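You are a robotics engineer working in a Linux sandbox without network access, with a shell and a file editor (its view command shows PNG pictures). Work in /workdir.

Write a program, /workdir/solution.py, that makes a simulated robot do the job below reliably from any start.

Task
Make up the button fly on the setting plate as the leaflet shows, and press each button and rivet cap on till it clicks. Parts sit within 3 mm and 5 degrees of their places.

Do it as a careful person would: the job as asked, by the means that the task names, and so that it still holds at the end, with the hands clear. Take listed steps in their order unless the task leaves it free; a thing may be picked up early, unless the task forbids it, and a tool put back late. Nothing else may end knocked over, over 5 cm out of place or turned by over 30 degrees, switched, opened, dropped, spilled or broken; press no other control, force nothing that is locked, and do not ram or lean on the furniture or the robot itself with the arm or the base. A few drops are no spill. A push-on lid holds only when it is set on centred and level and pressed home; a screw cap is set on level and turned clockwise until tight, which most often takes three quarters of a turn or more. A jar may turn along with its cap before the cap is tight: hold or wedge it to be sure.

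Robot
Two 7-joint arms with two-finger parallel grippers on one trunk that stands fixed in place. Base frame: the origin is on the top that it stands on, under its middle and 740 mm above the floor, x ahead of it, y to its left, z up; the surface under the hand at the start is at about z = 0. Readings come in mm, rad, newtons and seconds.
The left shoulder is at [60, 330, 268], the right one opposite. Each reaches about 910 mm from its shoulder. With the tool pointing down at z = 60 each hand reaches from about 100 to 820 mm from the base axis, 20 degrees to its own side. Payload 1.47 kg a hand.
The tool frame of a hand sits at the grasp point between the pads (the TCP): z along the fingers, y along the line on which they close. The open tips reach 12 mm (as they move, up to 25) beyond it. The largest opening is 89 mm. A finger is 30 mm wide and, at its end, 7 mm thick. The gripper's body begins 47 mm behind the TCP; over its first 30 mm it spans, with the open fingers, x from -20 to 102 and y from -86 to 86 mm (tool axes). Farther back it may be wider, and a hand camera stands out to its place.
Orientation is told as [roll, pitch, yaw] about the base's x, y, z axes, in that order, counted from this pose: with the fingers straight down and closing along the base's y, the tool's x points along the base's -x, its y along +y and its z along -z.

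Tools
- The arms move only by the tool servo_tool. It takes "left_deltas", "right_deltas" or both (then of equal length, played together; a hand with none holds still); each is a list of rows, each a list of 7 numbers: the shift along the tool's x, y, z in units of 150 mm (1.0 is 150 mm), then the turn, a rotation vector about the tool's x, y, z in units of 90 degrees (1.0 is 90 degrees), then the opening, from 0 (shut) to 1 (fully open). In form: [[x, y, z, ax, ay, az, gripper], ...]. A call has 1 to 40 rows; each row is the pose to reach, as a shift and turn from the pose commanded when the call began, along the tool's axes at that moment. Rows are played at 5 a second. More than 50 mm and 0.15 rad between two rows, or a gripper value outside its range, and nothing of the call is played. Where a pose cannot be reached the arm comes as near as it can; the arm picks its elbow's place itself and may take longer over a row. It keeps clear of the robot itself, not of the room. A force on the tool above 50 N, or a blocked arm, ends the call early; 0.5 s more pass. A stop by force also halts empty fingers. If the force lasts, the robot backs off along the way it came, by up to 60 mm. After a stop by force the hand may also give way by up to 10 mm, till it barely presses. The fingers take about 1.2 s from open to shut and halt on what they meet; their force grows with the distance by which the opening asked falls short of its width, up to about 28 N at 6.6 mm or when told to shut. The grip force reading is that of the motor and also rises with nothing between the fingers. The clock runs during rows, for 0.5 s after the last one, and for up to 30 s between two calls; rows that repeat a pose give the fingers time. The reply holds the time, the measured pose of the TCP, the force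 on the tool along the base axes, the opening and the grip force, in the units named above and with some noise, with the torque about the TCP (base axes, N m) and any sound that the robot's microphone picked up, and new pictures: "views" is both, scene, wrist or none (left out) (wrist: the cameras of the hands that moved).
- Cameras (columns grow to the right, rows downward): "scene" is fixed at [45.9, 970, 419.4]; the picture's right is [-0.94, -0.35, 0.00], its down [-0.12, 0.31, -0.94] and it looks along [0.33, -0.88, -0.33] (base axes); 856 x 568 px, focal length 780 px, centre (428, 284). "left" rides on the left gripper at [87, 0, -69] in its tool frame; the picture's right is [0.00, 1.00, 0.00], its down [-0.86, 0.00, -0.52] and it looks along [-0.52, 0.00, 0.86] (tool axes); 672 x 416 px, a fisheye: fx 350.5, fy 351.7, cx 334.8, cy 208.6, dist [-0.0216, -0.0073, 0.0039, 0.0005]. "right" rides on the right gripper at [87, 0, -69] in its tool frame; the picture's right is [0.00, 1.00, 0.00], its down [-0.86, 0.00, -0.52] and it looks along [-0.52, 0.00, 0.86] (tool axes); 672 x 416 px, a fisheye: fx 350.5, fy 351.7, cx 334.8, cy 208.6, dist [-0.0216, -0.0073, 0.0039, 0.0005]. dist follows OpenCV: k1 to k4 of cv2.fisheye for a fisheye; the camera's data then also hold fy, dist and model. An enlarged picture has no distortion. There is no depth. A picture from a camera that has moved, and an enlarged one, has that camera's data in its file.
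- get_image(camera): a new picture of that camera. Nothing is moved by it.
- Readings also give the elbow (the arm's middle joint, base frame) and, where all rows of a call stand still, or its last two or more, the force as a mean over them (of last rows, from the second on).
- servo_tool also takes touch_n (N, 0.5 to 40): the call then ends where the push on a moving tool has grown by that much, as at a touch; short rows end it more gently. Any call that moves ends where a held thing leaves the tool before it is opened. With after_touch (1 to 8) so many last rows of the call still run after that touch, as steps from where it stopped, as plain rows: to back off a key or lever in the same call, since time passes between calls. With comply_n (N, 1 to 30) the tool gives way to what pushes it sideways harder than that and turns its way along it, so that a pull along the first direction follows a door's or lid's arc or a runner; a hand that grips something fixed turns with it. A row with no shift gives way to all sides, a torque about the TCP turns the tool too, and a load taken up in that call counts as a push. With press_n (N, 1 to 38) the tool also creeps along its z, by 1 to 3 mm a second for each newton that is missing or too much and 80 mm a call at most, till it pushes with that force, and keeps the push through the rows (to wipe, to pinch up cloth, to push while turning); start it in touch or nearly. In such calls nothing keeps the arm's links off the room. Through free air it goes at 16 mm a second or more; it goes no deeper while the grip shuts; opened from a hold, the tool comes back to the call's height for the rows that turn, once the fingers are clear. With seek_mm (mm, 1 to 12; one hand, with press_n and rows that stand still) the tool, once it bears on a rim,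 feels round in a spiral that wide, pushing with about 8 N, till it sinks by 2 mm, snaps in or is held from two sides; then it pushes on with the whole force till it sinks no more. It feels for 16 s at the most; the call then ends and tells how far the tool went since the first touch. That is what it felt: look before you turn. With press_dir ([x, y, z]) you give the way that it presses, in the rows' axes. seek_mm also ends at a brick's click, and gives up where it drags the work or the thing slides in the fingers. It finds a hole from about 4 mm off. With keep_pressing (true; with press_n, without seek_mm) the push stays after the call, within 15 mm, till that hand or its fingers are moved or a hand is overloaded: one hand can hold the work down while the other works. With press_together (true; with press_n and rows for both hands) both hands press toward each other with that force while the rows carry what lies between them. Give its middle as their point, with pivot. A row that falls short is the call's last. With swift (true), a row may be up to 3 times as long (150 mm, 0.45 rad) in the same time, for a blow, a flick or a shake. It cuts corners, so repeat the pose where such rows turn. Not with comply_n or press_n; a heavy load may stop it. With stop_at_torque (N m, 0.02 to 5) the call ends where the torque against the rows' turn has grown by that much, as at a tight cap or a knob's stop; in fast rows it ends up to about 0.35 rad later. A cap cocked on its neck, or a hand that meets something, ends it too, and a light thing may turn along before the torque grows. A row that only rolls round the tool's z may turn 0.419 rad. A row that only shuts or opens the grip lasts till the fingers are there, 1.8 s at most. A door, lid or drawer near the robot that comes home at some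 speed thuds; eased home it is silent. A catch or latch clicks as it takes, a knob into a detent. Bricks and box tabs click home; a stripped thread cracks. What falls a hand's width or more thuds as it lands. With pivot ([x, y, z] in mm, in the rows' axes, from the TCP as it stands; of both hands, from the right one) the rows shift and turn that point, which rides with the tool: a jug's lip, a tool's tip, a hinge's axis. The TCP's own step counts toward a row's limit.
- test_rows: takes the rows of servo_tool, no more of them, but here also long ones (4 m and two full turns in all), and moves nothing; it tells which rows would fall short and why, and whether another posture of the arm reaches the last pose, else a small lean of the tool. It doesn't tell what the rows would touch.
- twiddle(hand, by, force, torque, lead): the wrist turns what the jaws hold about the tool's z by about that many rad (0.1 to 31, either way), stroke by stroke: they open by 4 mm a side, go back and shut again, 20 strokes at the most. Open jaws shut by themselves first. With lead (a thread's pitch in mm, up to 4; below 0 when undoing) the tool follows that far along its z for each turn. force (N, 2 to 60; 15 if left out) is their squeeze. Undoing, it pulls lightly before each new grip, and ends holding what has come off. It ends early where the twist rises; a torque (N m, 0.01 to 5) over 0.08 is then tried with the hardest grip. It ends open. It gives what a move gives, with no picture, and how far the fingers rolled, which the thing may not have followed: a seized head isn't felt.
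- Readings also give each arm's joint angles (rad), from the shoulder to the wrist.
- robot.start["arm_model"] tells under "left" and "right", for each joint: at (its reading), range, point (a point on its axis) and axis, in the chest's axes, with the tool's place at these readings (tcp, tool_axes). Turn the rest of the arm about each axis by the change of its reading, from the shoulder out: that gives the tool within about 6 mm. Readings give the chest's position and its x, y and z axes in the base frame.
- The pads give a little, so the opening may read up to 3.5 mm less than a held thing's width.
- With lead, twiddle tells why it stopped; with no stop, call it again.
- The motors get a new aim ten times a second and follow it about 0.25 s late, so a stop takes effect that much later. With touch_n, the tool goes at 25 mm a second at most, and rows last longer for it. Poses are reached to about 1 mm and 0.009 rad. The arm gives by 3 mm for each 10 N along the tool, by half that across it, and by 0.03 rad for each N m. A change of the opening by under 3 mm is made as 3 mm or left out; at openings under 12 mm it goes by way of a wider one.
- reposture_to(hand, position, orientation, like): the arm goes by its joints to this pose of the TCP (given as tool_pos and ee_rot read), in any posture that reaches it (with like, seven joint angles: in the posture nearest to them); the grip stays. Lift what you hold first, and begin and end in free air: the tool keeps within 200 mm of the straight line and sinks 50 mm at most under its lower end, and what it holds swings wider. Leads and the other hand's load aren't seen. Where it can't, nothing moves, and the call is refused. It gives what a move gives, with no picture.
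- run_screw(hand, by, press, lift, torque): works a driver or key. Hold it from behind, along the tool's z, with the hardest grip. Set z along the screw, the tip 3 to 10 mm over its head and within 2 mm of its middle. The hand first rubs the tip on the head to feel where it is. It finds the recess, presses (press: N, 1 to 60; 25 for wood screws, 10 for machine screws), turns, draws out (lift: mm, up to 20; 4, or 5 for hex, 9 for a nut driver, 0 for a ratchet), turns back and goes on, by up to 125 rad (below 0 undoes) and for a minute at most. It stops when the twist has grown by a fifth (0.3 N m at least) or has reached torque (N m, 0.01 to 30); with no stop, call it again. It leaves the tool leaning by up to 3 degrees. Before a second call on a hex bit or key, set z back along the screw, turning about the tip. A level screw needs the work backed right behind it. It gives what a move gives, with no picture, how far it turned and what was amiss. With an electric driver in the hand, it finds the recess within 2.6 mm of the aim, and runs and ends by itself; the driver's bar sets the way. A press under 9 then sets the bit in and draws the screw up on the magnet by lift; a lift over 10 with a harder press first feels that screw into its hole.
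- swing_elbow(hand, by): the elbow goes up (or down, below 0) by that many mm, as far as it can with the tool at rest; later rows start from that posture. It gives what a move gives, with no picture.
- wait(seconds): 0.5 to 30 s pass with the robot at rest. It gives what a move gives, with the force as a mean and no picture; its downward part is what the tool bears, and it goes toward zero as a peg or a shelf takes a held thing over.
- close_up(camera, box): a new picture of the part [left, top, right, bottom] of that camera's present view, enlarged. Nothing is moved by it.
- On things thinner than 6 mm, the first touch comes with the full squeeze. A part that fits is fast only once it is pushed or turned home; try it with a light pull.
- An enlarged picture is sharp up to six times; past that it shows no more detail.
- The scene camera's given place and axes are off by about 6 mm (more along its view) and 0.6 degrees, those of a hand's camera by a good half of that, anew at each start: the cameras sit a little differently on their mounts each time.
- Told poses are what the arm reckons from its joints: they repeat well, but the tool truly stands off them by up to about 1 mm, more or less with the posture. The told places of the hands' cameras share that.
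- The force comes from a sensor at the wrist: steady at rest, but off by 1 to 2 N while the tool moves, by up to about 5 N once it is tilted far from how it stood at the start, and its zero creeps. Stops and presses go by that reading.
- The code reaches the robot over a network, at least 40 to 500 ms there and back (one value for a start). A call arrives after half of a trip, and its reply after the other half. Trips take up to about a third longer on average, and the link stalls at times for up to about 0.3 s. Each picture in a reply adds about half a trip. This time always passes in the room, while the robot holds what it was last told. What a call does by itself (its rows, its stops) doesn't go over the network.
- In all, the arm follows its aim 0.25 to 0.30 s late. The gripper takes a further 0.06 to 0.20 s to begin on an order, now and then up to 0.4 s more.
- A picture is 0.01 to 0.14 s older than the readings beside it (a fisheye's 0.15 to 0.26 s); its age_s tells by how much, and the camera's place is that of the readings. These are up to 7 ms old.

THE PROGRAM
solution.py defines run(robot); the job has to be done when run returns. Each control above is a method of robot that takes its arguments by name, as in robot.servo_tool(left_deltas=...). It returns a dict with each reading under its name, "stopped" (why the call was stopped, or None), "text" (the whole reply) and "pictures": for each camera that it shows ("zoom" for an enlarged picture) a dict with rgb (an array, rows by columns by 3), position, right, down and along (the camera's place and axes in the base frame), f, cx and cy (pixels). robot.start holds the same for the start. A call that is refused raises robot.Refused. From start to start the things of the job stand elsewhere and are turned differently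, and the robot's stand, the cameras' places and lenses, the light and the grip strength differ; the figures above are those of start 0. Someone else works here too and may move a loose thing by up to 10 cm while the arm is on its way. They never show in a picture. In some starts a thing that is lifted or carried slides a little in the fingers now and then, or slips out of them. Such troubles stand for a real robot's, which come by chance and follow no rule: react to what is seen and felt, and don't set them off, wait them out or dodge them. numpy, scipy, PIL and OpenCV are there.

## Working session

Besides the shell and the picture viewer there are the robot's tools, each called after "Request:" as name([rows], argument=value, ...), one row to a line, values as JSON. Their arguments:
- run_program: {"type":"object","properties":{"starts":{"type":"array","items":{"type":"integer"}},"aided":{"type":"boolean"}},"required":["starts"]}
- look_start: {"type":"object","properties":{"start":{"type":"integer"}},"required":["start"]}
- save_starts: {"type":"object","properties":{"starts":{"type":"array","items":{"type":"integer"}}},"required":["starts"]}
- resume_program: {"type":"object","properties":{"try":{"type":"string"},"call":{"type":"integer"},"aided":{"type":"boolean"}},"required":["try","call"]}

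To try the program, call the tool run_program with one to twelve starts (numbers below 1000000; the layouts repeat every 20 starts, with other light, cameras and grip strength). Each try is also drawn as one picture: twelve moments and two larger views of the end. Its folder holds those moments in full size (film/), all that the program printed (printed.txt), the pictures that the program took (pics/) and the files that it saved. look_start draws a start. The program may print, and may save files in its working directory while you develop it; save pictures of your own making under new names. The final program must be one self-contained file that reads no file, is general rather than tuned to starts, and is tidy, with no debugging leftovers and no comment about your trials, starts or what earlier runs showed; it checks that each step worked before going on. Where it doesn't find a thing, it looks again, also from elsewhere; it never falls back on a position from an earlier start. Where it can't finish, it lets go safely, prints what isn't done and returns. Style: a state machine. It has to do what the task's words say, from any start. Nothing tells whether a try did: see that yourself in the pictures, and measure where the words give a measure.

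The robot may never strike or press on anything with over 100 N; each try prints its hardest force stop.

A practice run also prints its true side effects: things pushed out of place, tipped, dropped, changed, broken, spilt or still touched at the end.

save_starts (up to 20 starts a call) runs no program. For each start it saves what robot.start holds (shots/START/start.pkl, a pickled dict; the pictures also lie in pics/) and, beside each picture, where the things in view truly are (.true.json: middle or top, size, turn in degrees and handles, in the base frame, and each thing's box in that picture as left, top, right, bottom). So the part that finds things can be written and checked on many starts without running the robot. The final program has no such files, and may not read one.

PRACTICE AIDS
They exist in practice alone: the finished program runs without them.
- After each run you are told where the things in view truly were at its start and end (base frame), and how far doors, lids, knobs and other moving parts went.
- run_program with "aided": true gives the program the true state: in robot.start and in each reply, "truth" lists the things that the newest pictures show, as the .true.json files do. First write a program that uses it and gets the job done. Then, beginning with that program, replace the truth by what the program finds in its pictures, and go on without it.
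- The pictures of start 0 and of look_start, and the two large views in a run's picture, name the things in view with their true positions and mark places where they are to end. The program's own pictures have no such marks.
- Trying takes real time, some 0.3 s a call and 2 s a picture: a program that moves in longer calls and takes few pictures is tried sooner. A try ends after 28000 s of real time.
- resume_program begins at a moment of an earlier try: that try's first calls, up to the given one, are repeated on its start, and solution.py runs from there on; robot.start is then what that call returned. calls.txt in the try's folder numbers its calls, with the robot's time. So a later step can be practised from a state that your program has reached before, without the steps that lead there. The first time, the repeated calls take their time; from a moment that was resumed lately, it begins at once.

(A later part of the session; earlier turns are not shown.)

Request:
run_program(starts=[0,1,3,5,8,12,17,20,23,32,37,84], aided=true)

```text
start 0: the program ran to its end; ended at 859 s after 526 calls; force stops 0; side effects: none; picture: runs/020_start0/film.png
truly, at the start (base frame, mm): button tack middle [195.0, -5.0, 15.0], turned -90.0 degrees; button tack middle [207.0, -40.0, 15.0], turned -90.0 degrees; button tack middle [175.0, 51.0, 15.0], turned 143.0 degrees; button tack middle [160.0, -254.0, 6.0], turned -168.0 degrees; button tack middle [119.0, -88.0, 6.0], turned -116.0 degrees; rivet post middle [442.0, 215.0, 16.0], turned -3.0 degrees; rivet post middle [410.0, 66.0, 16.0], turned 9.0 degrees; denim fly piece middle [349.0, 373.0, 25.0], turned -90.0 degrees; leather patch middle [410.0, -40.0, 23.0], turned 0.0 degrees; jeans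 button middle [260.0, 0.0, 14.0], turned -90.0 degrees; jeans button middle [296.0, -165.0, 14.0], turned -21.0 degrees; jeans button middle [286.0, -44.0, 14.0], turned -25.0 degrees; jeans button middle [368.0, -146.0, 14.0], turned -168.0 degrees; jeans button middle [334.0, -89.0, 14.0], turned -128.0 degrees; rivet cap middle [172.0, 108.0, 13.0], turned 134.0 degrees; rivet cap middle [174.0, -35.0, 13.0], turned 4.0 degrees
truly, at the end (base frame, mm): button tack middle [315.0, 192.0, 25.0], turned -52.0 degrees; button tack middle [315.0, 230.0, 25.0], turned -79.0 degrees; button tack middle [315.0, 154.0, 25.0], turned 172.0 degrees; button tack middle [314.0, 79.0, 25.0], turned -169.0 degrees; button tack middle [314.0, 116.0, 25.0], turned -105.0 degrees; rivet post middle [228.0, 231.0, 26.0], turned 34.0 degrees; rivet post middle [270.0, 230.0, 26.0], turned 20.0 degrees; denim fly piece middle [269.0, 154.0, 23.0], turned -91.0 degrees; leather patch middle [249.0, 230.0, 26.0], turned 90.0 degrees; jeans button middle [260.0, 0.0, 14.0], turned -90.0 degrees; jeans button middle [296.0, -165.0, 14.0], turned -21.0 degrees; jeans button middle [286.0, -44.0, 14.0], turned -25.0 degrees; jeans button middle [368.0, -146.0, 14.0], turned -168.0 degrees; jeans button middle [334.0, -89.0, 14.0], turned -128.0 degrees; rivet cap middle [172.0, 108.0, 13.0], turned 134.0 degrees; rivet cap middle [174.0, -35.0, 13.0], turned 4.0 degrees
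pick: the left hand fell short
INJECT drop denim [-11.   5.  18.]
carry: injected
INJECT drop leather patch [24.  0. 14.]
carry: injected
INJECT drop leather patch [ 133. -233.    2.]
carry: injected
INJECT drop leather patch [-7.  5.  3.]
carry: injected
pick: the fingers read 27.2 mm on the leather patch
Not fitted: 5 x button, 2 x rivet cap
clock 859 real 1532 views 174

start 1: the program ran to its end; ended at 1963 s after 1293 calls; force stops 0; side effects: none; picture: runs/020_start1/film.png
truly, at the start (base frame, mm): button tack middle [245.0, -55.0, 15.0], turned -90.0 degrees; button tack middle [257.0, -90.0, 15.0], turned -90.0 degrees; button tack middle [508.0, -137.0, 15.0], turned 1.0 degrees; button tack middle [275.0, -261.0, 6.0], turned 11.0 degrees; button tack middle [252.0, -228.0, 15.0], turned -134.0 degrees; rivet post middle [405.0, -35.0, 16.0], turned -56.0 degrees; rivet post middle [498.0, -7.0, 16.0], turned -24.0 degrees; denim fly piece middle [399.0, 323.0, 25.0], turned -90.0 degrees; leather patch middle [460.0, -90.0, 23.0], turned 0.0 degrees; jeans button middle [310.0, -50.0, 14.0], turned -90.0 degrees; jeans button middle [325.0, -88.0, 14.0], turned -90.0 degrees; jeans button middle [351.0, -135.0, 14.0], turned 104.0 degrees; jeans button middle [213.0, 29.0, 14.0], turned -95.0 degrees; jeans button middle [310.0, -228.0, 14.0], turned -114.0 degrees; rivet cap middle [473.0, -242.0, 4.0], turned -116.0 degrees; rivet cap middle [390.0, -243.0, 4.0], turned 91.0 degrees
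truly, at the end (base frame, mm): rivet post middle [321.0, 186.0, 26.0], turned -144.0 degrees; rivet post middle [279.0, 187.0, 26.0], turned -62.0 degrees; denim fly piece middle [319.0, 110.0, 23.0], turned -91.0 degrees; leather patch middle [301.0, 186.0, 26.0], turned 89.0 degrees; jeans button middle [310.0, -50.0, 14.0], turned -90.0 degrees; jeans button middle [325.0, -88.0, 14.0], turned -90.0 degrees; jeans button middle [351.0, -135.0, 14.0], turned 104.0 degrees; jeans button middle [213.0, 29.0, 14.0], turned -95.0 degrees; jeans button middle [310.0, -228.0, 14.0], turned -114.0 degrees; rivet cap middle [473.0, -242.0, 4.0], turned -116.0 degrees; rivet cap middle [390.0, -243.0, 4.0], turned 91.0 degrees; small blue jeans middle [399.0, 634.0, 30.0], its own corners (two of the hem, then the upper outer ends) [[392.0, 645.0, 2.0], [315.0, 637.0, 6.0], [296.0, 580.0, 16.0], [393.0, 693.0, 61.0]], the middle of its top edge [402.0, 622.0, 37.0], 22% lying open
INJECT drag denim [-1. 41.  0.]
carry: the left hand fell short
inspect: the setting plate has moved
inspect: a tack has left its seat
inspect: a tack has left its seat
inspect: a tack has left its seat
inspect: a rivet post has left its seat
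inspect: a rivet post has left its seat
approach: the rivet post is no longer where it was
approach: the tack is no longer where it was
approach: the tack is no longer where it was
lower: the tack stops 4.5 mm above its seat
approach: the tack is no longer where it was
study: the rivet post is no longer where it was
approach: the rivet post is no longer where it was
INJECT drop leather patch [-13.   1.  12.]
carry: injected
inspect: a denim has left its seat
INJECT drop leather patch [ 69. -90.  15.]
carry: injected
INJECT drop leather patch [-50.  29.   0.]
carry: injected
pick: the fingers read 27.2 mm on the leather patch
pick: the fingers read 27.2 mm on the leather patch
Not fitted: 5 x button, 2 x rivet cap
clock 1963 real 3373 views 508

start 3: the program ran to its end; ended at 958 s after 571 calls; force stops 0; side effects: none; picture: runs/020_start3/film.png
truly, at the start (base frame, mm): button tack middle [195.0, -55.0, 15.0], turned -90.0 degrees; button tack middle [207.0, -90.0, 15.0], turned -90.0 degrees; button tack middle [327.0, -147.0, 15.0], turned -96.0 degrees; button tack middle [91.0, -191.0, 6.0], turned 144.0 degrees; button tack middle [216.0, -198.0, 15.0], turned -105.0 degrees; rivet post middle [381.0, 98.0, 16.0], turned 129.0 degrees; denim fly piece middle [350.0, 323.0, 25.0], turned -90.0 degrees; leather patch middle [410.0, -90.0, 23.0], turned 0.0 degrees; jeans button middle [260.0, -50.0, 14.0], turned -90.0 degrees; jeans button middle [437.0, -151.0, 14.0], turned 28.0 degrees; jeans button middle [175.0, -94.0, 14.0], turned 165.0 degrees; jeans button middle [269.0, -125.0, 14.0], turned -170.0 degrees; jeans button middle [413.0, -217.0, 14.0], turned 44.0 degrees; rivet cap middle [297.0, -93.0, 13.0], turned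 48.0 degrees; rivet cap middle [365.0, -137.0, 13.0], turned 143.0 degrees; button fly leaflet middle [576.0, 118.0, 133.0], turned -91.0 degrees
truly, at the end (base frame, mm): button tack middle [314.0, 104.0, 25.0], turned -61.0 degrees; button tack middle [315.0, 142.0, 25.0], turned -82.0 degrees; button tack middle [314.0, 180.0, 25.0], turned -118.0 degrees; button tack middle [314.0, 28.0, 25.0], turned 141.0 degrees; button tack middle [314.0, 66.0, 25.0], turned -115.0 degrees; rivet post middle [269.0, 180.0, 26.0], turned 109.0 degrees; rivet post middle [227.0, 180.0, 26.0], turned 149.0 degrees; denim fly piece middle [268.0, 102.0, 23.0], turned -90.0 degrees; leather patch middle [249.0, 181.0, 26.0], turned -91.0 degrees; jeans button middle [260.0, -50.0, 14.0], turned -90.0 degrees; jeans button middle [437.0, -151.0, 14.0], turned 28.0 degrees; jeans button middle [175.0, -94.0, 14.0], turned 165.0 degrees; jeans button middle [269.0, -125.0, 14.0], turned -170.0 degrees; jeans button middle [413.0, -217.0, 14.0], turned 44.0 degrees; rivet cap middle [297.0, -93.0, 13.0], turned 48.0 degrees; rivet cap middle [365.0, -137.0, 13.0], turned 143.0 degrees
lower: the rivet post stops 3.3 mm above its seat
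approach: the rivet post is no longer where it was
carry: stopped (right hand): the held thing left the tool; the commanded pose is now the measured one
carry: stopped (left hand): the held thing left the tool; the commanded pose is now the measured one
INJECT drop leather patch [16.  8. 15.]
carry: injected
INJECT drop leather patch [ 123. -220.   12.]
carry: injected
INJECT drop leather patch [43.  5.  4.]
carry: injected
Not fitted: 5 x button, 2 x rivet cap
clock 958 real 1698 views 183

start 5: the program ran to its end; ended at 782 s after 472 calls; force stops 0; side effects: none; picture: runs/020_start5/film.png
truly, at the start (base frame, mm): button tack middle [195.0, -55.0, 15.0], turned -90.0 degrees; button tack middle [207.0, -90.0, 15.0], turned -90.0 degrees; button tack middle [363.0, -189.0, 15.0], turned 151.0 degrees; button tack middle [55.0, -221.0, 6.0], turned 58.0 degrees; button tack middle [143.0, -134.0, 6.0], turned -34.0 degrees; rivet post middle [305.0, -105.0, 16.0], turned 171.0 degrees; rivet post middle [361.0, -68.0, 16.0], turned 51.0 degrees; denim fly piece middle [350.0, 323.0, 25.0], turned -90.0 degrees; leather patch middle [410.0, -90.0, 23.0], turned 0.0 degrees; jeans button middle [260.0, -50.0, 14.0], turned -90.0 degrees; jeans button middle [246.0, -243.0, 5.0], turned -111.0 degrees; jeans button middle [331.0, -144.0, 14.0], turned 144.0 degrees; jeans button middle [400.0, -135.0, 14.0], turned -108.0 degrees; jeans button middle [322.0, -221.0, 14.0], turned 149.0 degrees; rivet cap middle [411.0, -221.0, 13.0], turned -85.0 degrees; rivet cap middle [422.0, -172.0, 13.0], turned -128.0 degrees
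truly, at the end (base frame, mm): button tack middle [315.0, 142.0, 25.0], turned -80.0 degrees; button tack middle [315.0, 104.0, 25.0], turned -39.0 degrees; button tack middle [315.0, 180.0, 25.0], turned 120.0 degrees; button tack middle [315.0, 28.0, 25.0], turned 97.0 degrees; button tack middle [315.0, 66.0, 25.0], turned 25.0 degrees; rivet post middle [270.0, 179.0, 26.0], turned 152.0 degrees; rivet post middle [228.0, 180.0, 26.0], turned 64.0 degrees; denim fly piece middle [269.0, 102.0, 23.0], turned -90.0 degrees; leather patch middle [249.0, 179.0, 26.0], turned 90.0 degrees; jeans button middle [260.0, -50.0, 14.0], turned -90.0 degrees; jeans button middle [246.0, -243.0, 5.0], turned -111.0 degrees; jeans button middle [331.0, -144.0, 14.0], turned 144.0 degrees; jeans button middle [400.0, -135.0, 14.0], turned -108.0 degrees; jeans button middle [322.0, -221.0, 14.0], turned 149.0 degrees; rivet cap middle [411.0, -221.0, 13.0], turned -85.0 degrees; rivet cap middle [422.0, -172.0, 13.0], turned -128.0 degrees
INJECT drop denim [ 43. 159.   7.]
carry: injected
INJECT drop leather patch [12. -2.  9.]
carry: injected
INJECT drop leather patch [  98. -200.    3.]
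carry: injected
INJECT drop leather patch [12. 16.  1.]
carry: injected
Not fitted: 5 x button, 2 x rivet cap
clock 782 real 1360 views 149

start 8: the program ran to its end; ended at 788 s after 575 calls; force stops 0; side effects: none; picture: runs/020_start8/film.png
truly, at the start (base frame, mm): button tack middle [195.0, -105.0, 15.0], turned -90.0 degrees; button tack middle [207.0, -140.0, 15.0], turned -90.0 degrees; button tack middle [364.0, -202.0, 15.0], turned -91.0 degrees; button tack middle [218.0, -316.0, 6.0], turned -98.0 degrees; button tack middle [58.0, -225.0, 6.0], turned -61.0 degrees; rivet post middle [421.0, -65.0, 16.0], turned 108.0 degrees; rivet post middle [454.0, -149.0, 16.0], turned 25.0 degrees; denim fly piece middle [350.0, 273.0, 25.0], turned -90.0 degrees; leather patch middle [410.0, -140.0, 23.0], turned 0.0 degrees; jeans button middle [260.0, -100.0, 14.0], turned -90.0 degrees; jeans button middle [301.0, -139.0, 14.0], turned -131.0 degrees; jeans button middle [149.0, -132.0, 5.0], turned -53.0 degrees; jeans button middle [439.0, -224.0, 14.0], turned -111.0 degrees; jeans button middle [300.0, -84.0, 14.0], turned 36.0 degrees; rivet cap middle [166.0, -72.0, 13.0], turned -82.0 degrees; rivet cap middle [357.0, -292.0, 4.0], turned 112.0 degrees
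truly, at the end (base frame, mm): button tack middle [306.0, 62.0, 25.0], turned -43.0 degrees; button tack middle [302.0, 24.0, 25.0], turned -86.0 degrees; button tack middle [311.0, 100.0, 25.0], turned -143.0 degrees; button tack middle [297.0, -14.0, 25.0], turned -36.0 degrees; button tack middle [293.0, -51.0, 25.0], turned -15.0 degrees; rivet post middle [266.0, 105.0, 26.0], turned 42.0 degrees; rivet post middle [225.0, 110.0, 26.0], turned -63.0 degrees; denim fly piece middle [350.0, 271.0, 25.0], turned -90.0 degrees; leather patch middle [410.0, -140.0, 23.0], turned 0.0 degrees; jeans button middle [260.0, -100.0, 14.0], turned -90.0 degrees; jeans button middle [301.0, -139.0, 14.0], turned -132.0 degrees; jeans button middle [149.0, -132.0, 5.0], turned -53.0 degrees; jeans button middle [439.0, -224.0, 14.0], turned -111.0 degrees; jeans button middle [296.0, -94.0, 14.0], turned 57.0 degrees; rivet cap middle [166.0, -72.0, 13.0], turned -82.0 degrees; rivet cap middle [357.0, -292.0, 4.0], turned 112.0 degrees
INJECT drag denim [-16. -37.   0.]
carry: injected
inspect: the setting plate has moved
survey: the setting plate is not to be seen
survey: the setting plate is not to be seen
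survey: the setting plate is not to be seen
survey: the setting plate is not to be seen
survey: the setting plate is not to be seen
survey: the setting plate is not to be seen
survey: the setting plate is not to be seen
survey: the setting plate is not to be seen
survey: the setting plate is not to be seen
survey: the setting plate is not to be seen
survey: the setting plate is not to be seen
survey: the setting plate is not to be seen
Not fitted: 1 x denim, 1 x leather patch, 5 x button, 2 x rivet cap
clock 788 real 1359 views 182

start 12: the program ran to its end; ended at 1504 s after 978 calls; force stops 0; side effects: none; picture: runs/020_start12/film.png
truly, at the start (base frame, mm): button tack middle [195.0, -5.0, 15.0], turned -90.0 degrees; button tack middle [207.0, -40.0, 15.0], turned -90.0 degrees; button tack middle [283.0, -33.0, 15.0], turned 57.0 degrees; button tack middle [137.0, -161.0, 6.0], turned 19.0 degrees; button tack middle [223.0, -261.0, 6.0], turned -157.0 degrees; rivet post middle [429.0, 36.0, 16.0], turned -24.0 degrees; rivet post middle [392.0, 200.0, 16.0], turned 62.0 degrees; denim fly piece middle [349.0, 373.0, 25.0], turned -90.0 degrees; leather patch middle [410.0, -40.0, 23.0], turned 0.0 degrees; jeans button middle [260.0, 0.0, 14.0], turned -90.0 degrees; jeans button middle [309.0, -164.0, 14.0], turned -12.0 degrees; jeans button middle [346.0, -149.0, 14.0], turned 121.0 degrees; jeans button middle [447.0, -156.0, 14.0], turned -37.0 degrees; jeans button middle [303.0, -119.0, 14.0], turned 50.0 degrees; rivet cap middle [437.0, -99.0, 13.0], turned -46.0 degrees; rivet cap middle [301.0, -75.0, 13.0], turned 117.0 degrees
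truly, at the end (base frame, mm): button tack middle [316.0, 155.0, 25.0], turned -58.0 degrees; button tack middle [317.0, 117.0, 25.0], turned -75.0 degrees; button tack middle [316.0, 193.0, 25.0], turned 75.0 degrees; button tack middle [315.0, 231.0, 25.0], turned 124.0 degrees; button tack middle [317.0, 79.0, 25.0], turned 179.0 degrees; rivet post middle [270.0, 231.0, 26.0], turned -9.0 degrees; rivet post middle [229.0, 230.0, 26.0], turned 55.0 degrees; denim fly piece middle [271.0, 153.0, 23.0], turned -90.0 degrees; leather patch middle [248.0, 278.0, 17.0], turned 91.0 degrees; jeans button middle [260.0, 0.0, 14.0], turned -90.0 degrees; jeans button middle [309.0, -164.0, 14.0], turned -12.0 degrees; jeans button middle [346.0, -149.0, 14.0], turned 121.0 degrees; jeans button middle [447.0, -156.0, 14.0], turned -37.0 degrees; jeans button middle [303.0, -119.0, 14.0], turned 50.0 degrees; rivet cap middle [437.0, -99.0, 13.0], turned -46.0 degrees; rivet cap middle [301.0, -75.0, 13.0], turned 117.0 degrees
INJECT drag denim [-12.   5.   0.]
carry: injected
inspect: a tack has left its seat
inspect: a tack has left its seat
inspect: a rivet post has left its seat
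inspect: a rivet post has left its seat
approach: the tack is no longer where it was
lower: the tack stops 12.9 mm above its seat
approach: the tack is no longer where it was
approach: the rivet post is no longer where it was
lower: the tack stops 4.4 mm above its seat
approach: the rivet cap is no longer where it was
INJECT drop leather patch [ 1.  9. 20.]
carry: injected
study: there is no way to take the leather patch
study: there is no way to take the leather patch
study: there is no way to take the leather patch
study: there is no way to take the leather patch
study: there is no way to take the leather patch
study: there is no way to take the leather patch
study: there is no way to take the leather patch
study: there is no way to take the leather patch
study: there is no way to take the leather patch
study: there is no way to take the leather patch
study: there is no way to take the leather patch
study: there is no way to take the leather patch
study: there is no way to take the leather patch
Not fitted: 1 x leather patch, 5 x button, 2 x rivet cap
clock 1504 real 2555 views 352

start 17: the program ran to its end; ended at 1151 s after 716 calls; force stops 0; side effects: none; picture: runs/020_start17/film.png
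truly, at the start (base frame, mm): button tack middle [195.0, -5.0, 15.0], turned -90.0 degrees; button tack middle [207.0, -40.0, 15.0], turned -90.0 degrees; button tack middle [153.0, -16.0, 6.0], turned -62.0 degrees; button tack middle [150.0, -101.0, 6.0], turned 137.0 degrees; button tack middle [235.0, -120.0, 15.0], turned -70.0 degrees; rivet post middle [433.0, 61.0, 16.0], turned 167.0 degrees; rivet post middle [381.0, 69.0, 16.0], turned -55.0 degrees; denim fly piece middle [350.0, 373.0, 25.0], turned -90.0 degrees; leather patch middle [410.0, -40.0, 23.0], turned 0.0 degrees; jeans button middle [260.0, 0.0, 14.0], turned -90.0 degrees; jeans button middle [164.0, 169.0, 14.0], turned 105.0 degrees; jeans button middle [443.0, -101.0, 14.0], turned -111.0 degrees; jeans button middle [354.0, -194.0, 5.0], turned 58.0 degrees; jeans button middle [393.0, -139.0, 14.0], turned 150.0 degrees; rivet cap middle [149.0, 24.0, 4.0], turned -54.0 degrees; rivet cap middle [310.0, -105.0, 13.0], turned 31.0 degrees
truly, at the end (base frame, mm): button tack middle [315.0, 231.0, 25.0], turned -148.0 degrees; button tack middle [315.0, 193.0, 25.0], turned -144.0 degrees; button tack middle [314.0, 79.0, 25.0], turned -16.0 degrees; button tack middle [315.0, 117.0, 25.0], turned -170.0 degrees; button tack middle [315.0, 155.0, 25.0], turned -67.0 degrees; rivet post middle [269.0, 230.0, 26.0], turned 171.0 degrees; rivet post middle [228.0, 231.0, 26.0], turned -60.0 degrees; denim fly piece middle [268.0, 154.0, 23.0], turned -90.0 degrees; leather patch middle [249.0, 230.0, 26.0], turned -91.0 degrees; jeans button middle [260.0, 0.0, 14.0], turned -90.0 degrees; jeans button middle [164.0, 169.0, 14.0], turned 105.0 degrees; jeans button middle [443.0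, -101.0, 14.0], turned -111.0 degrees; jeans button middle [354.0, -194.0, 5.0], turned 58.0 degrees; jeans button middle [393.0, -139.0, 14.0], turned 150.0 degrees; rivet cap middle [149.0, 24.0, 4.0], turned -54.0 degrees; rivet cap middle [310.0, -105.0, 13.0], turned 31.0 degrees
approach: the tack is no longer where it was
approach: the tack is no longer where it was
INJECT drop denim [ 52. 142.   7.]
carry: injected
lower: the denim stops 6.3 mm above its seat
INJECT drop leather patch [ 4. -4.  7.]
carry: injected
INJECT drop leather patch [ 145. -228.   14.]
carry: injected
INJECT drop leather patch [ 10. -28.  17.]
carry: injected
pick: the fingers read 24.8 mm on the leather patch
pick: the fingers met something beside the leather patch
pick: the fingers met something beside the leather patch
Not fitted: 5 x button, 2 x rivet cap
clock 1151 real 2052 views 239

start 20: the program ran to its end; ended at 1706 s after 1173 calls; force stops 0; side effects: none; picture: runs/020_start20/film.png
truly, at the start (base frame, mm): button tack middle [195.0, -5.0, 15.0], turned -90.0 degrees; button tack middle [207.0, -40.0, 15.0], turned -90.0 degrees; button tack middle [175.0, 51.0, 15.0], turned 143.0 degrees; button tack middle [160.0, -254.0, 6.0], turned -168.0 degrees; button tack middle [118.0, -88.0, 6.0], turned -116.0 degrees; rivet post middle [442.0, 215.0, 16.0], turned -3.0 degrees; rivet post middle [410.0, 66.0, 16.0], turned 9.0 degrees; denim fly piece middle [350.0, 373.0, 25.0], turned -90.0 degrees; leather patch middle [410.0, -40.0, 23.0], turned 0.0 degrees; jeans button middle [260.0, 0.0, 14.0], turned -90.0 degrees; jeans button middle [296.0, -165.0, 14.0], turned -21.0 degrees; jeans button middle [286.0, -44.0, 14.0], turned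 -25.0 degrees; jeans button middle [368.0, -146.0, 14.0], turned -168.0 degrees; jeans button middle [334.0, -89.0, 14.0], turned -128.0 degrees; rivet cap middle [172.0, 108.0, 13.0], turned 133.0 degrees; rivet cap middle [174.0, -35.0, 13.0], turned 4.0 degrees
truly, at the end (base frame, mm): button tack middle [315.0, 230.0, 25.0], turned -90.0 degrees; button tack middle [315.0, 192.0, 25.0], turned 175.0 degrees; button tack middle [315.0, 154.0, 25.0], turned 142.0 degrees; button tack middle [315.0, 78.0, 25.0], turned -177.0 degrees; button tack middle [315.0, 116.0, 25.0], turned -106.0 degrees; rivet post middle [271.0, 230.0, 26.0], turned -6.0 degrees; rivet post middle [228.0, 230.0, 26.0], turned -19.0 degrees; denim fly piece middle [269.0, 153.0, 23.0], turned -90.0 degrees; leather patch middle [238.0, 276.0, 18.0], turned -90.0 degrees; jeans button middle [260.0, 0.0, 14.0], turned -90.0 degrees; jeans button middle [296.0, -165.0, 14.0], turned -21.0 degrees; jeans button middle [286.0, -44.0, 14.0], turned -25.0 degrees; jeans button middle [368.0, -146.0, 14.0], turned -168.0 degrees; jeans button middle [334.0, -89.0, 14.0], turned -128.0 degrees; rivet cap middle [172.0, 108.0, 13.0], turned 134.0 degrees; rivet cap middle [174.0, -35.0, 13.0], turned 4.0 degrees
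lower: the tack stops 1.9 mm above its seat
pick: the left hand fell short
pick: stopped in row 6 (right hand): the held thing left the tool; the commanded pose is now the measured one
carry: stopped (left hand): the held thing left the tool; the commanded pose is now the measured one
INJECT drop leather patch [-18.   3.   7.]
carry: injected
study: there is no way to take the leather patch
study: there is no way to take the leather patch
inspect: a denim has left its seat
study: there is no way to take the leather patch
study: there is no way to take the leather patch
study: there is no way to take the leather patch
study: there is no way to take the leather patch
study: there is no way to take the leather patch
study: there is no way to take the leather patch
study: there is no way to take the leather patch
study: there is no way to take the leather patch
study: there is no way to take the leather patch
study: there is no way to take the leather patch
study: there is no way to take the leather patch
study: there is no way to take the leather patch
study: there is no way to take the leather patch
study: there is no way to take the leather patch
Not fitted: 1 x denim, 1 x leather patch, 5 x button, 2 x rivet cap
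clock 1706 real 2692 views 500

start 23: the program ran to its end; ended at 1493 s after 777 calls; force stops 0; side effects: none; picture: runs/020_start23/film.png
truly, at the start (base frame, mm): button tack middle [195.0, -55.0, 15.0], turned -90.0 degrees; button tack middle [207.0, -90.0, 15.0], turned -90.0 degrees; button tack middle [327.0, -147.0, 15.0], turned -96.0 degrees; button tack middle [91.0, -191.0, 6.0], turned 144.0 degrees; button tack middle [216.0, -198.0, 15.0], turned -105.0 degrees; rivet post middle [381.0, 98.0, 16.0], turned 129.0 degrees; rivet post middle [433.0, -2.0, 16.0], turned 14.0 degrees; denim fly piece middle [350.0, 323.0, 25.0], turned -90.0 degrees; leather patch middle [410.0, -90.0, 23.0], turned 0.0 degrees; jeans button middle [260.0, -50.0, 14.0], turned -90.0 degrees; jeans button middle [437.0, -151.0, 14.0], turned 28.0 degrees; jeans button middle [175.0, -94.0, 14.0], turned 165.0 degrees; jeans button middle [269.0, -125.0, 14.0], turned -170.0 degrees; jeans button middle [413.0, -217.0, 14.0], turned 44.0 degrees; rivet cap middle [297.0, -93.0, 13.0], turned 48.0 degrees; rivet cap middle [365.0, -137.0, 13.0], turned 143.0 degrees
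truly, at the end (base frame, mm): button tack middle [315.0, 104.0, 25.0], turned -21.0 degrees; button tack middle [314.0, 142.0, 25.0], turned -82.0 degrees; button tack middle [315.0, 179.0, 25.0], turned -118.0 degrees; button tack middle [315.0, 29.0, 25.0], turned -153.0 degrees; button tack middle [314.0, 66.0, 25.0], turned -167.0 degrees; rivet post middle [269.0, 180.0, 26.0], turned 100.0 degrees; rivet post middle [228.0, 180.0, 26.0], turned 61.0 degrees; denim fly piece middle [270.0, 103.0, 23.0], turned -90.0 degrees; leather patch middle [249.0, 179.0, 26.0], turned 90.0 degrees; jeans button middle [260.0, -50.0, 14.0], turned -90.0 degrees; jeans button middle [437.0, -151.0, 14.0], turned 28.0 degrees; jeans button middle [175.0, -94.0, 14.0], turned 165.0 degrees; jeans button middle [269.0, -125.0, 14.0], turned -170.0 degrees; jeans button middle [413.0, -217.0, 14.0], turned 44.0 degrees; rivet cap middle [297.0, -93.0, 13.0], turned 48.0 degrees; rivet cap middle [365.0, -137.0, 13.0], turned 143.0 degrees
pick: stopped in row 6 (left hand): the held thing left the tool; the commanded pose is now the measured one
carry: stopped (left hand): the held thing left the tool; the commanded pose is now the measured one
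INJECT drop denim [ 54. 160.   2.]
carry: injected
INJECT drop leather patch [-12. -16.  17.]
carry: injected
INJECT drop leather patch [ 133. -246.    5.]
carry: injected
INJECT drop leather patch [31.  1.  9.]
carry: injected
Not fitted: 5 x button, 2 x rivet cap
clock 1492 real 2432 views 313

start 32: the program ran to its end; ended at 1878 s after 1293 calls; force stops 0; side effects: none; picture: runs/020_start32/film.png
truly, at the start (base frame, mm): button tack middle [195.0, -5.0, 15.0], turned -90.0 degrees; button tack middle [207.0, -40.0, 15.0], turned -90.0 degrees; button tack middle [283.0, -33.0, 15.0], turned 57.0 degrees; button tack middle [137.0, -161.0, 6.0], turned 19.0 degrees; button tack middle [223.0, -261.0, 6.0], turned -157.0 degrees; rivet post middle [429.0, 36.0, 16.0], turned -24.0 degrees; rivet post middle [392.0, 200.0, 16.0], turned 62.0 degrees; denim fly piece middle [349.0, 373.0, 25.0], turned -90.0 degrees; leather patch middle [410.0, -40.0, 23.0], turned 0.0 degrees; jeans button middle [260.0, 0.0, 14.0], turned -90.0 degrees; jeans button middle [309.0, -164.0, 14.0], turned -12.0 degrees; jeans button middle [346.0, -149.0, 14.0], turned 121.0 degrees; jeans button middle [447.0, -156.0, 14.0], turned -37.0 degrees; jeans button middle [303.0, -119.0, 14.0], turned 50.0 degrees; rivet cap middle [437.0, -99.0, 13.0], turned -46.0 degrees; rivet cap middle [301.0, -75.0, 13.0], turned 117.0 degrees
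truly, at the end (base frame, mm): button tack middle [314.0, 152.0, 25.0], turned -34.0 degrees; button tack middle [313.0, 228.0, 25.0], turned -56.0 degrees; button tack middle [314.0, 115.0, 25.0], turned 24.0 degrees; button tack middle [313.0, 190.0, 25.0], turned 125.0 degrees; button tack middle [315.0, 76.0, 25.0], turned -93.0 degrees; rivet post middle [268.0, 228.0, 26.0], turned -31.0 degrees; rivet post middle [226.0, 227.0, 26.0], turned -7.0 degrees; denim fly piece middle [268.0, 151.0, 23.0], turned -89.0 degrees; leather patch middle [248.0, 228.0, 26.0], turned -90.0 degrees; jeans button middle [260.0, 0.0, 14.0], turned -90.0 degrees; jeans button middle [309.0, -164.0, 14.0], turned -12.0 degrees; jeans button middle [346.0, -149.0, 14.0], turned 121.0 degrees; jeans button middle [447.0, -156.0, 14.0], turned -37.0 degrees; jeans button middle [303.0, -119.0, 14.0], turned 50.0 degrees; rivet cap middle [437.0, -99.0, 13.0], turned -46.0 degrees; rivet cap middle [301.0, -75.0, 13.0], turned 117.0 degrees
INJECT drag denim [-24. -27.   0.]
carry: the left hand fell short
inspect: a tack has left its seat
inspect: a tack has left its seat
inspect: a rivet post has left its seat
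inspect: a tack has left its seat
inspect: a tack has left its seat
approach: the tack is no longer where it was
inspect: the setting plate has moved
inspect: a rivet post has left its seat
pick: the right hand fell short
recover: stopped in row 4 (right hand): the held thing left the tool; the commanded pose is now the measured one
approach: the rivet cap is no longer where it was
lower: the tack stops 4.2 mm above its seat
approach: the tack is no longer where it was
lower: the tack stops 2.0 mm above its seat
inspect: a tack has left its seat
pick: the fingers read 0.0 mm on the tack
study: the rivet post is no longer where it was
INJECT drop leather patch [-13.   1.  18.]
carry: injected
INJECT drop leather patch [ 147. -260.    1.]
carry: injected
INJECT drop leather patch [4. 5. 1.]
carry: injected
Not fitted: 5 x button, 2 x rivet cap
clock 1878 real 3242 views 460

start 37: the program ran to its end; ended at 938 s after 510 calls; force stops 0; side effects: none; picture: runs/020_start37/film.png
truly, at the start (base frame, mm): button tack middle [195.0, -5.0, 15.0], turned -90.0 degrees; button tack middle [207.0, -40.0, 15.0], turned -90.0 degrees; button tack middle [153.0, -16.0, 6.0], turned -62.0 degrees; button tack middle [150.0, -101.0, 6.0], turned 137.0 degrees; button tack middle [235.0, -120.0, 15.0], turned -70.0 degrees; rivet post middle [433.0, 61.0, 16.0], turned 167.0 degrees; rivet post middle [381.0, 69.0, 16.0], turned -55.0 degrees; denim fly piece middle [349.0, 373.0, 25.0], turned -90.0 degrees; leather patch middle [410.0, -40.0, 23.0], turned 0.0 degrees; jeans button middle [260.0, 0.0, 14.0], turned -90.0 degrees; jeans button middle [164.0, 169.0, 14.0], turned 105.0 degrees; jeans button middle [443.0, -101.0, 14.0], turned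 -111.0 degrees; jeans button middle [354.0, -194.0, 5.0], turned 58.0 degrees; jeans button middle [393.0, -139.0, 14.0], turned 150.0 degrees; rivet cap middle [149.0, 24.0, 4.0], turned -54.0 degrees; rivet cap middle [310.0, -105.0, 13.0], turned 31.0 degrees
truly, at the end (base frame, mm): button tack middle [315.0, 230.0, 25.0], turned -90.0 degrees; button tack middle [314.0, 192.0, 25.0], turned -80.0 degrees; button tack middle [315.0, 78.0, 25.0], turned -41.0 degrees; button tack middle [315.0, 116.0, 25.0], turned -177.0 degrees; button tack middle [315.0, 154.0, 25.0], turned -71.0 degrees; rivet post middle [270.0, 230.0, 26.0], turned 177.0 degrees; rivet post middle [228.0, 230.0, 26.0], turned -56.0 degrees; denim fly piece middle [270.0, 153.0, 23.0], turned -90.0 degrees; leather patch middle [249.0, 229.0, 26.0], turned -90.0 degrees; jeans button middle [260.0, 0.0, 14.0], turned -90.0 degrees; jeans button middle [164.0, 169.0, 14.0], turned 105.0 degrees; jeans button middle [443.0, -101.0, 14.0], turned -111.0 degrees; jeans button middle [354.0, -194.0, 5.0], turned 58.0 degrees; jeans button middle [393.0, -139.0, 14.0], turned 150.0 degrees; rivet cap middle [149.0, 24.0, 4.0], turned -54.0 degrees; rivet cap middle [310.0, -105.0, 13.0], turned 31.0 degrees
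INJECT drop denim [-23.  -5.  10.]
carry: injected
INJECT drop leather patch [ -9. -22.   3.]
carry: injected
INJECT drop leather patch [  51. -102.   19.]
carry: injected
carry: stopped (right hand): the held thing left the tool; the commanded pose is now the measured one
Not fitted: 5 x button, 2 x rivet cap
clock 938 real 1559 views 162

start 84: the program ran to its end; ended at 1744 s after 1048 calls; force stops 0; side effects: none; picture: runs/020_start84/film.png
truly, at the start (base frame, mm): button tack middle [245.0, -55.0, 15.0], turned -90.0 degrees; button tack middle [257.0, -90.0, 15.0], turned -90.0 degrees; button tack middle [414.0, -194.0, 15.0], turned 19.0 degrees; button tack middle [199.0, -278.0, 6.0], turned -12.0 degrees; button tack middle [270.0, -270.0, 6.0], turned -53.0 degrees; rivet post middle [421.0, 32.0, 16.0], turned 151.0 degrees; rivet post middle [431.0, 69.0, 16.0], turned 11.0 degrees; denim fly piece middle [400.0, 323.0, 25.0], turned -90.0 degrees; leather patch middle [460.0, -90.0, 23.0], turned 0.0 degrees; jeans button middle [310.0, -50.0, 14.0], turned -90.0 degrees; jeans button middle [215.0, 51.0, 14.0], turned -22.0 degrees; jeans button middle [476.0, -191.0, 14.0], turned 101.0 degrees; jeans button middle [352.0, -241.0, 5.0], turned 89.0 degrees; jeans button middle [326.0, -161.0, 14.0], turned -124.0 degrees; rivet cap middle [206.0, 17.0, 6.0], turned 90.0 degrees; rivet cap middle [382.0, -134.0, 13.0], turned -158.0 degrees
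truly, at the end (base frame, mm): rivet post middle [280.0, 182.0, 26.0], turned 158.0 degrees; rivet post middle [322.0, 185.0, 26.0], turned 53.0 degrees; denim fly piece middle [327.0, 107.0, 23.0], turned -86.0 degrees; leather patch middle [301.0, 183.0, 26.0], turned -86.0 degrees; jeans button middle [310.0, -50.0, 14.0], turned -90.0 degrees; jeans button middle [215.0, 51.0, 14.0], turned -22.0 degrees; jeans button middle [476.0, -191.0, 14.0], turned 101.0 degrees; jeans button middle [352.0, -241.0, 5.0], turned 89.0 degrees; jeans button middle [326.0, -161.0, 14.0], turned -124.0 degrees; rivet cap middle [206.0, 17.0, 6.0], turned 90.0 degrees; rivet cap middle [382.0, -134.0, 13.0], turned -158.0 degrees; small blue jeans middle [399.0, 634.0, 30.0], its own corners (two of the hem, then the upper outer ends) [[392.0, 645.0, 2.0], [316.0, 637.0, 6.0], [296.0, 580.0, 16.0], [393.0, 693.0, 61.0]], the middle of its top edge [402.0, 621.0, 37.0], 22% lying open
approach: the tack is no longer where it was
INJECT drag denim [ 5. 13.  0.]
carry: injected
inspect: the setting plate has moved
inspect: a tack has left its seat
inspect: a rivet post has left its seat
survey: the setting plate is not to be seen
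survey: the setting plate is not to be seen
lower: the tack stops 1.7 mm above its seat
INJECT drop leather patch [-7.  1.  3.]
carry: injected
INJECT drop leather patch [ 123. -228.    9.]
carry: injected
INJECT drop leather patch [ -1. -50.  17.]
carry: injected
Not fitted: 5 x button, 2 x rivet cap
clock 1744 real 2866 views 412
```

```bash
cd /workdir/runs; grep -h follow 020_start*/log.txt | awk '{printf "%.2f/%.1f/%d  ", $3,$4,$5} END {print ""}' | fold -w 220 | head -20; for s in 12 20; do grep -E 'identify_flat.*leather|_best_grip.*leather' 020_start$s/log.txt | tail -12 | cut -c1-170; done; cat ../dev/t_fg.py; cat ../dev/t_stuck.py | head -30
```

```text
0.85/0.5/5  0.78/0.7/7  0.14/68.7/7  0.77/0.5/7  0.79/0.6/7  0.33/6.5/7  0.62/6.4/7  0.77/0.5/7  0.69/0.7/7  0.72/0.7/6  0.75/0.3/7  0.78/0.9/7  0.65/0.9/7  0.79/0.3/7  0.78/0.5/7  0.81/0.3/7  0.78/0.4/7  0.71/0.8/7  0.7
5/0.5/7  0.68/0.8/7  0.27/204.1/6  0.81/0.4/7  0.82/0.6/7  0.36/232.8/2  0.74/2.5/7  0.89/2.9/6  0.88/2.8/7  0.87/2.9/7  0.81/2.0/7  0.75/2.4/7  0.78/2.4/7  0.81/2.0/7  0.82/2.0/7  0.80/1.9/7  0.71/0.5/6  0.75/0.5/7  0.7
6/0.4/7  0.76/0.5/7  0.73/0.5/7  0.75/0.6/7  0.73/0.7/7  0.80/0.5/7  0.78/0.7/7  0.66/0.4/6  0.70/0.3/7  0.78/0.9/5  0.72/0.8/7  0.22/447.4/4  0.11/286.2/7  0.11/287.4/7  0.20/272.3/4  0.12/285.9/7  0.12/287.6/7  0.20/27
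3.0/4  0.11/496.2/7  0.15/497.7/5  0.21/274.0/4  0.11/495.7/7  0.12/287.6/7  0.20/273.0/4  0.34/1.6/6  0.30/2.2/6  0.42/2.7/7  0.53/0.6/7  0.31/2.1/6  0.45/2.7/7  0.59/0.4/7  0.84/0.5/7  0.85/0.4/7  0.81/0.5/7  0.84/0.4/
7  0.62/0.9/6  0.57/0.6/7  0.81/0.6/7  0.60/3.3/7  0.86/2.8/7  0.84/3.0/7  0.71/0.9/7  0.86/0.3/7  0.85/0.6/6  0.82/0.5/7  0.78/0.7/6  0.80/0.8/6  0.79/0.4/6  0.76/0.5/7  0.82/0.4/7  0.87/0.3/7  0.47/0.8/7  0.18/92.2/7  
0.58/0.4/7  0.77/0.8/7  0.86/0.3/6  0.72/0.7/6  0.83/0.9/7  0.81/1.1/7  0.76/1.3/7  0.00/427.3/0  0.79/37.2/7  0.88/0.7/7  0.80/1.0/7  0.32/229.2/2  0.72/15.4/7  0.75/0.5/7  0.84/0.6/7  0.84/0.6/7  0.78/0.7/6  
1438.6      identify_flat [leather patch[247.93 277.74  14.  ]/0 v334] -> leather patch[248.48 279.26  19.76]/25 s=0.82 e=73 (2.4s)
1438.6      _best_grip [[leather patch[248.48 279.26  19.76]/25]] -> None (0.7s)
1450.0      identify_flat [leather patch[248.48 279.26  19.76]/25 v337] -> leather patch[249.05 278.9   17.56]/24 s=0.88 e=82 (1.0s)
1450.0      _best_grip [[leather patch[249.05 278.9   17.56]/24]] -> None (0.5s)
1464.4      identify_flat [leather patch[247.98 278.41  14.  ]/0 v342] -> leather patch[248.57 278.93  19.84]/25 s=0.86 e=81 (1.1s)
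1464.4      _best_grip [[leather patch[248.57 278.93  19.84]/25]] -> None (0.5s)
1473.2      identify_flat [leather patch[248.57 278.93  19.84]/25 v345] -> leather patch[248.24 278.55  18.66]/25 s=0.85 e=78 (2.2s)
1473.2      _best_grip [[leather patch[248.24 278.55  18.66]/25]] -> None (1.2s)
1488.9      identify_flat [leather patch[248.97 278.79  14.  ]/0 v350] -> leather patch[248.25 278.77  19.56]/25 s=0.89 e=85 (1.0s)
1488.9      _best_grip [[leather patch[248.25 278.77  19.56]/25]] -> None (0.5s)
1500.4      identify_flat [leather patch[248.25 278.77  19.56]/25 v352] -> leather patch[248.53 278.9   19.39]/23 s=0.84 e=77 (1.1s)
1500.4      _best_grip [[leather patch[248.53 278.9   19.39]/23]] -> None (0.5s)
1588.1      identify_flat [leather patch[238.96 276.29  14.  ]/0 v457] -> leather patch[238.57 277.51  19.04]/27 s=0.80 e=69 (1.0s)
1588.1      _best_grip [[leather patch[238.57 277.51  19.04]/27]] -> None (0.5s)
1597.0      identify_flat [leather patch[238.57 277.51  19.04]/27 v460] -> leather patch[238.82 277.51  19.89]/25 s=0.72 e=56 (1.1s)
1597.0      _best_grip [[leather patch[238.82 277.51  19.89]/25]] -> None (0.6s)
1638.6      identify_flat [leather patch[238.51 276.68  14.  ]/0 v477] -> leather patch[238.66 277.74  20.05]/27 s=0.81 e=71 (1.0s)
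1638.6      _best_grip [[leather patch[238.66 277.74  20.05]/27]] -> None (0.5s)
1648.1      identify_flat [leather patch[238.66 277.74  20.05]/27 v480] -> leather patch[238.04 277.    18.28]/25 s=0.79 e=66 (1.0s)
1648.1      _best_grip [[leather patch[238.04 277.    18.28]/25]] -> None (0.5s)
1693.9      identify_flat [leather patch[238.49 277.11  14.  ]/0 v497] -> leather patch[238.42 277.21  17.75]/26 s=0.80 e=68 (0.9s)
1693.9      _best_grip [[leather patch[238.42 277.21  17.75]/26]] -> None (0.4s)
1702.0      identify_flat [leather patch[238.42 277.21  17.75]/26 v500] -> leather patch[238.86 277.54  19.93]/23 s=0.71 e=54 (1.0s)
1702.0      _best_grip [[leather patch[238.86 277.54  19.93]/23]] -> None (0.5s)
exec(open('/workdir/dev/t_stuck.py').read().split("if __name__")[0])
for d,ns in (('017_start92',(83,94,97,122)),('017_start100',(145,198,209)),('016_start84',(127,)),('016_start81',(92,)),('016_start87',(111,))):
    R=Run(d); homes={}
    for e in R.events('identify_flat'):
        a=R.obj(e[1]); homes.setdefault(a[0],R.obj(e[3]).pose)
        if a[2].n not in ns: continue
        job=jobof(R,e); job.bench.homes=homes; part=[p for p in job.bench.loose if p.shape is a[0]][0]
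        job.finder.refit(part,a[2]); job.seat=[s for s in job.seats if s.shape is a[0]][0]; t=time.time()
        g=job._best_grip([part]); print(d,a[2].n,a[0].name,part.middle,job._astray(part),g and (g.arm.side,g.direct,g.width,round(g.cost,1),(inverse(g.pose)@part.pose)[:3,3]),'%.1fs'%(time.time()-t))
exec(open('/workdir/dev/replay.py').read())
class Fake:
    class Refused(Exception): pass
def jobof(r,e):
    f=Fake(); f.start=pickle.load(open(r.d+'/start.pkl','rb')); job=Job(f)
    vars(job.bench).update({k:r.obj(v) for k,v in e[2].items() if k not in('fixed','bounds','stand')}); return job
def put(a,q,w,parked=False):
    a.joints=np.array(q); a.width=a.opening=w; a.pose=a.aim=a.chain.forward(a.joints[None])[0][0]; a.parked=parked
if __name__=='__main__':
    r=Run('012_start31'); job=jobof(r,r.E[-1]); R,Lf=job.arms; P=job.planner
    put(Lf,[1.06,.77,.01,1.36,-.15,1.06,1.63],27.5); put(R,[1.19,0.09,-1.15,1.5,-0.02,1.65,float(sys.argv[1])],27,True)
    S=P.obstacles(Lf,as_it_stands=True); end=P.parking(Lf)
    t,room,_=P.room(Lf,np.linspace(Lf.joints,end,15),S,27.5); print(np.c_[t[:,:3,3],room].round())
    try: print(P.route(Lf,end))
    except NoWay as e: print(e)
```

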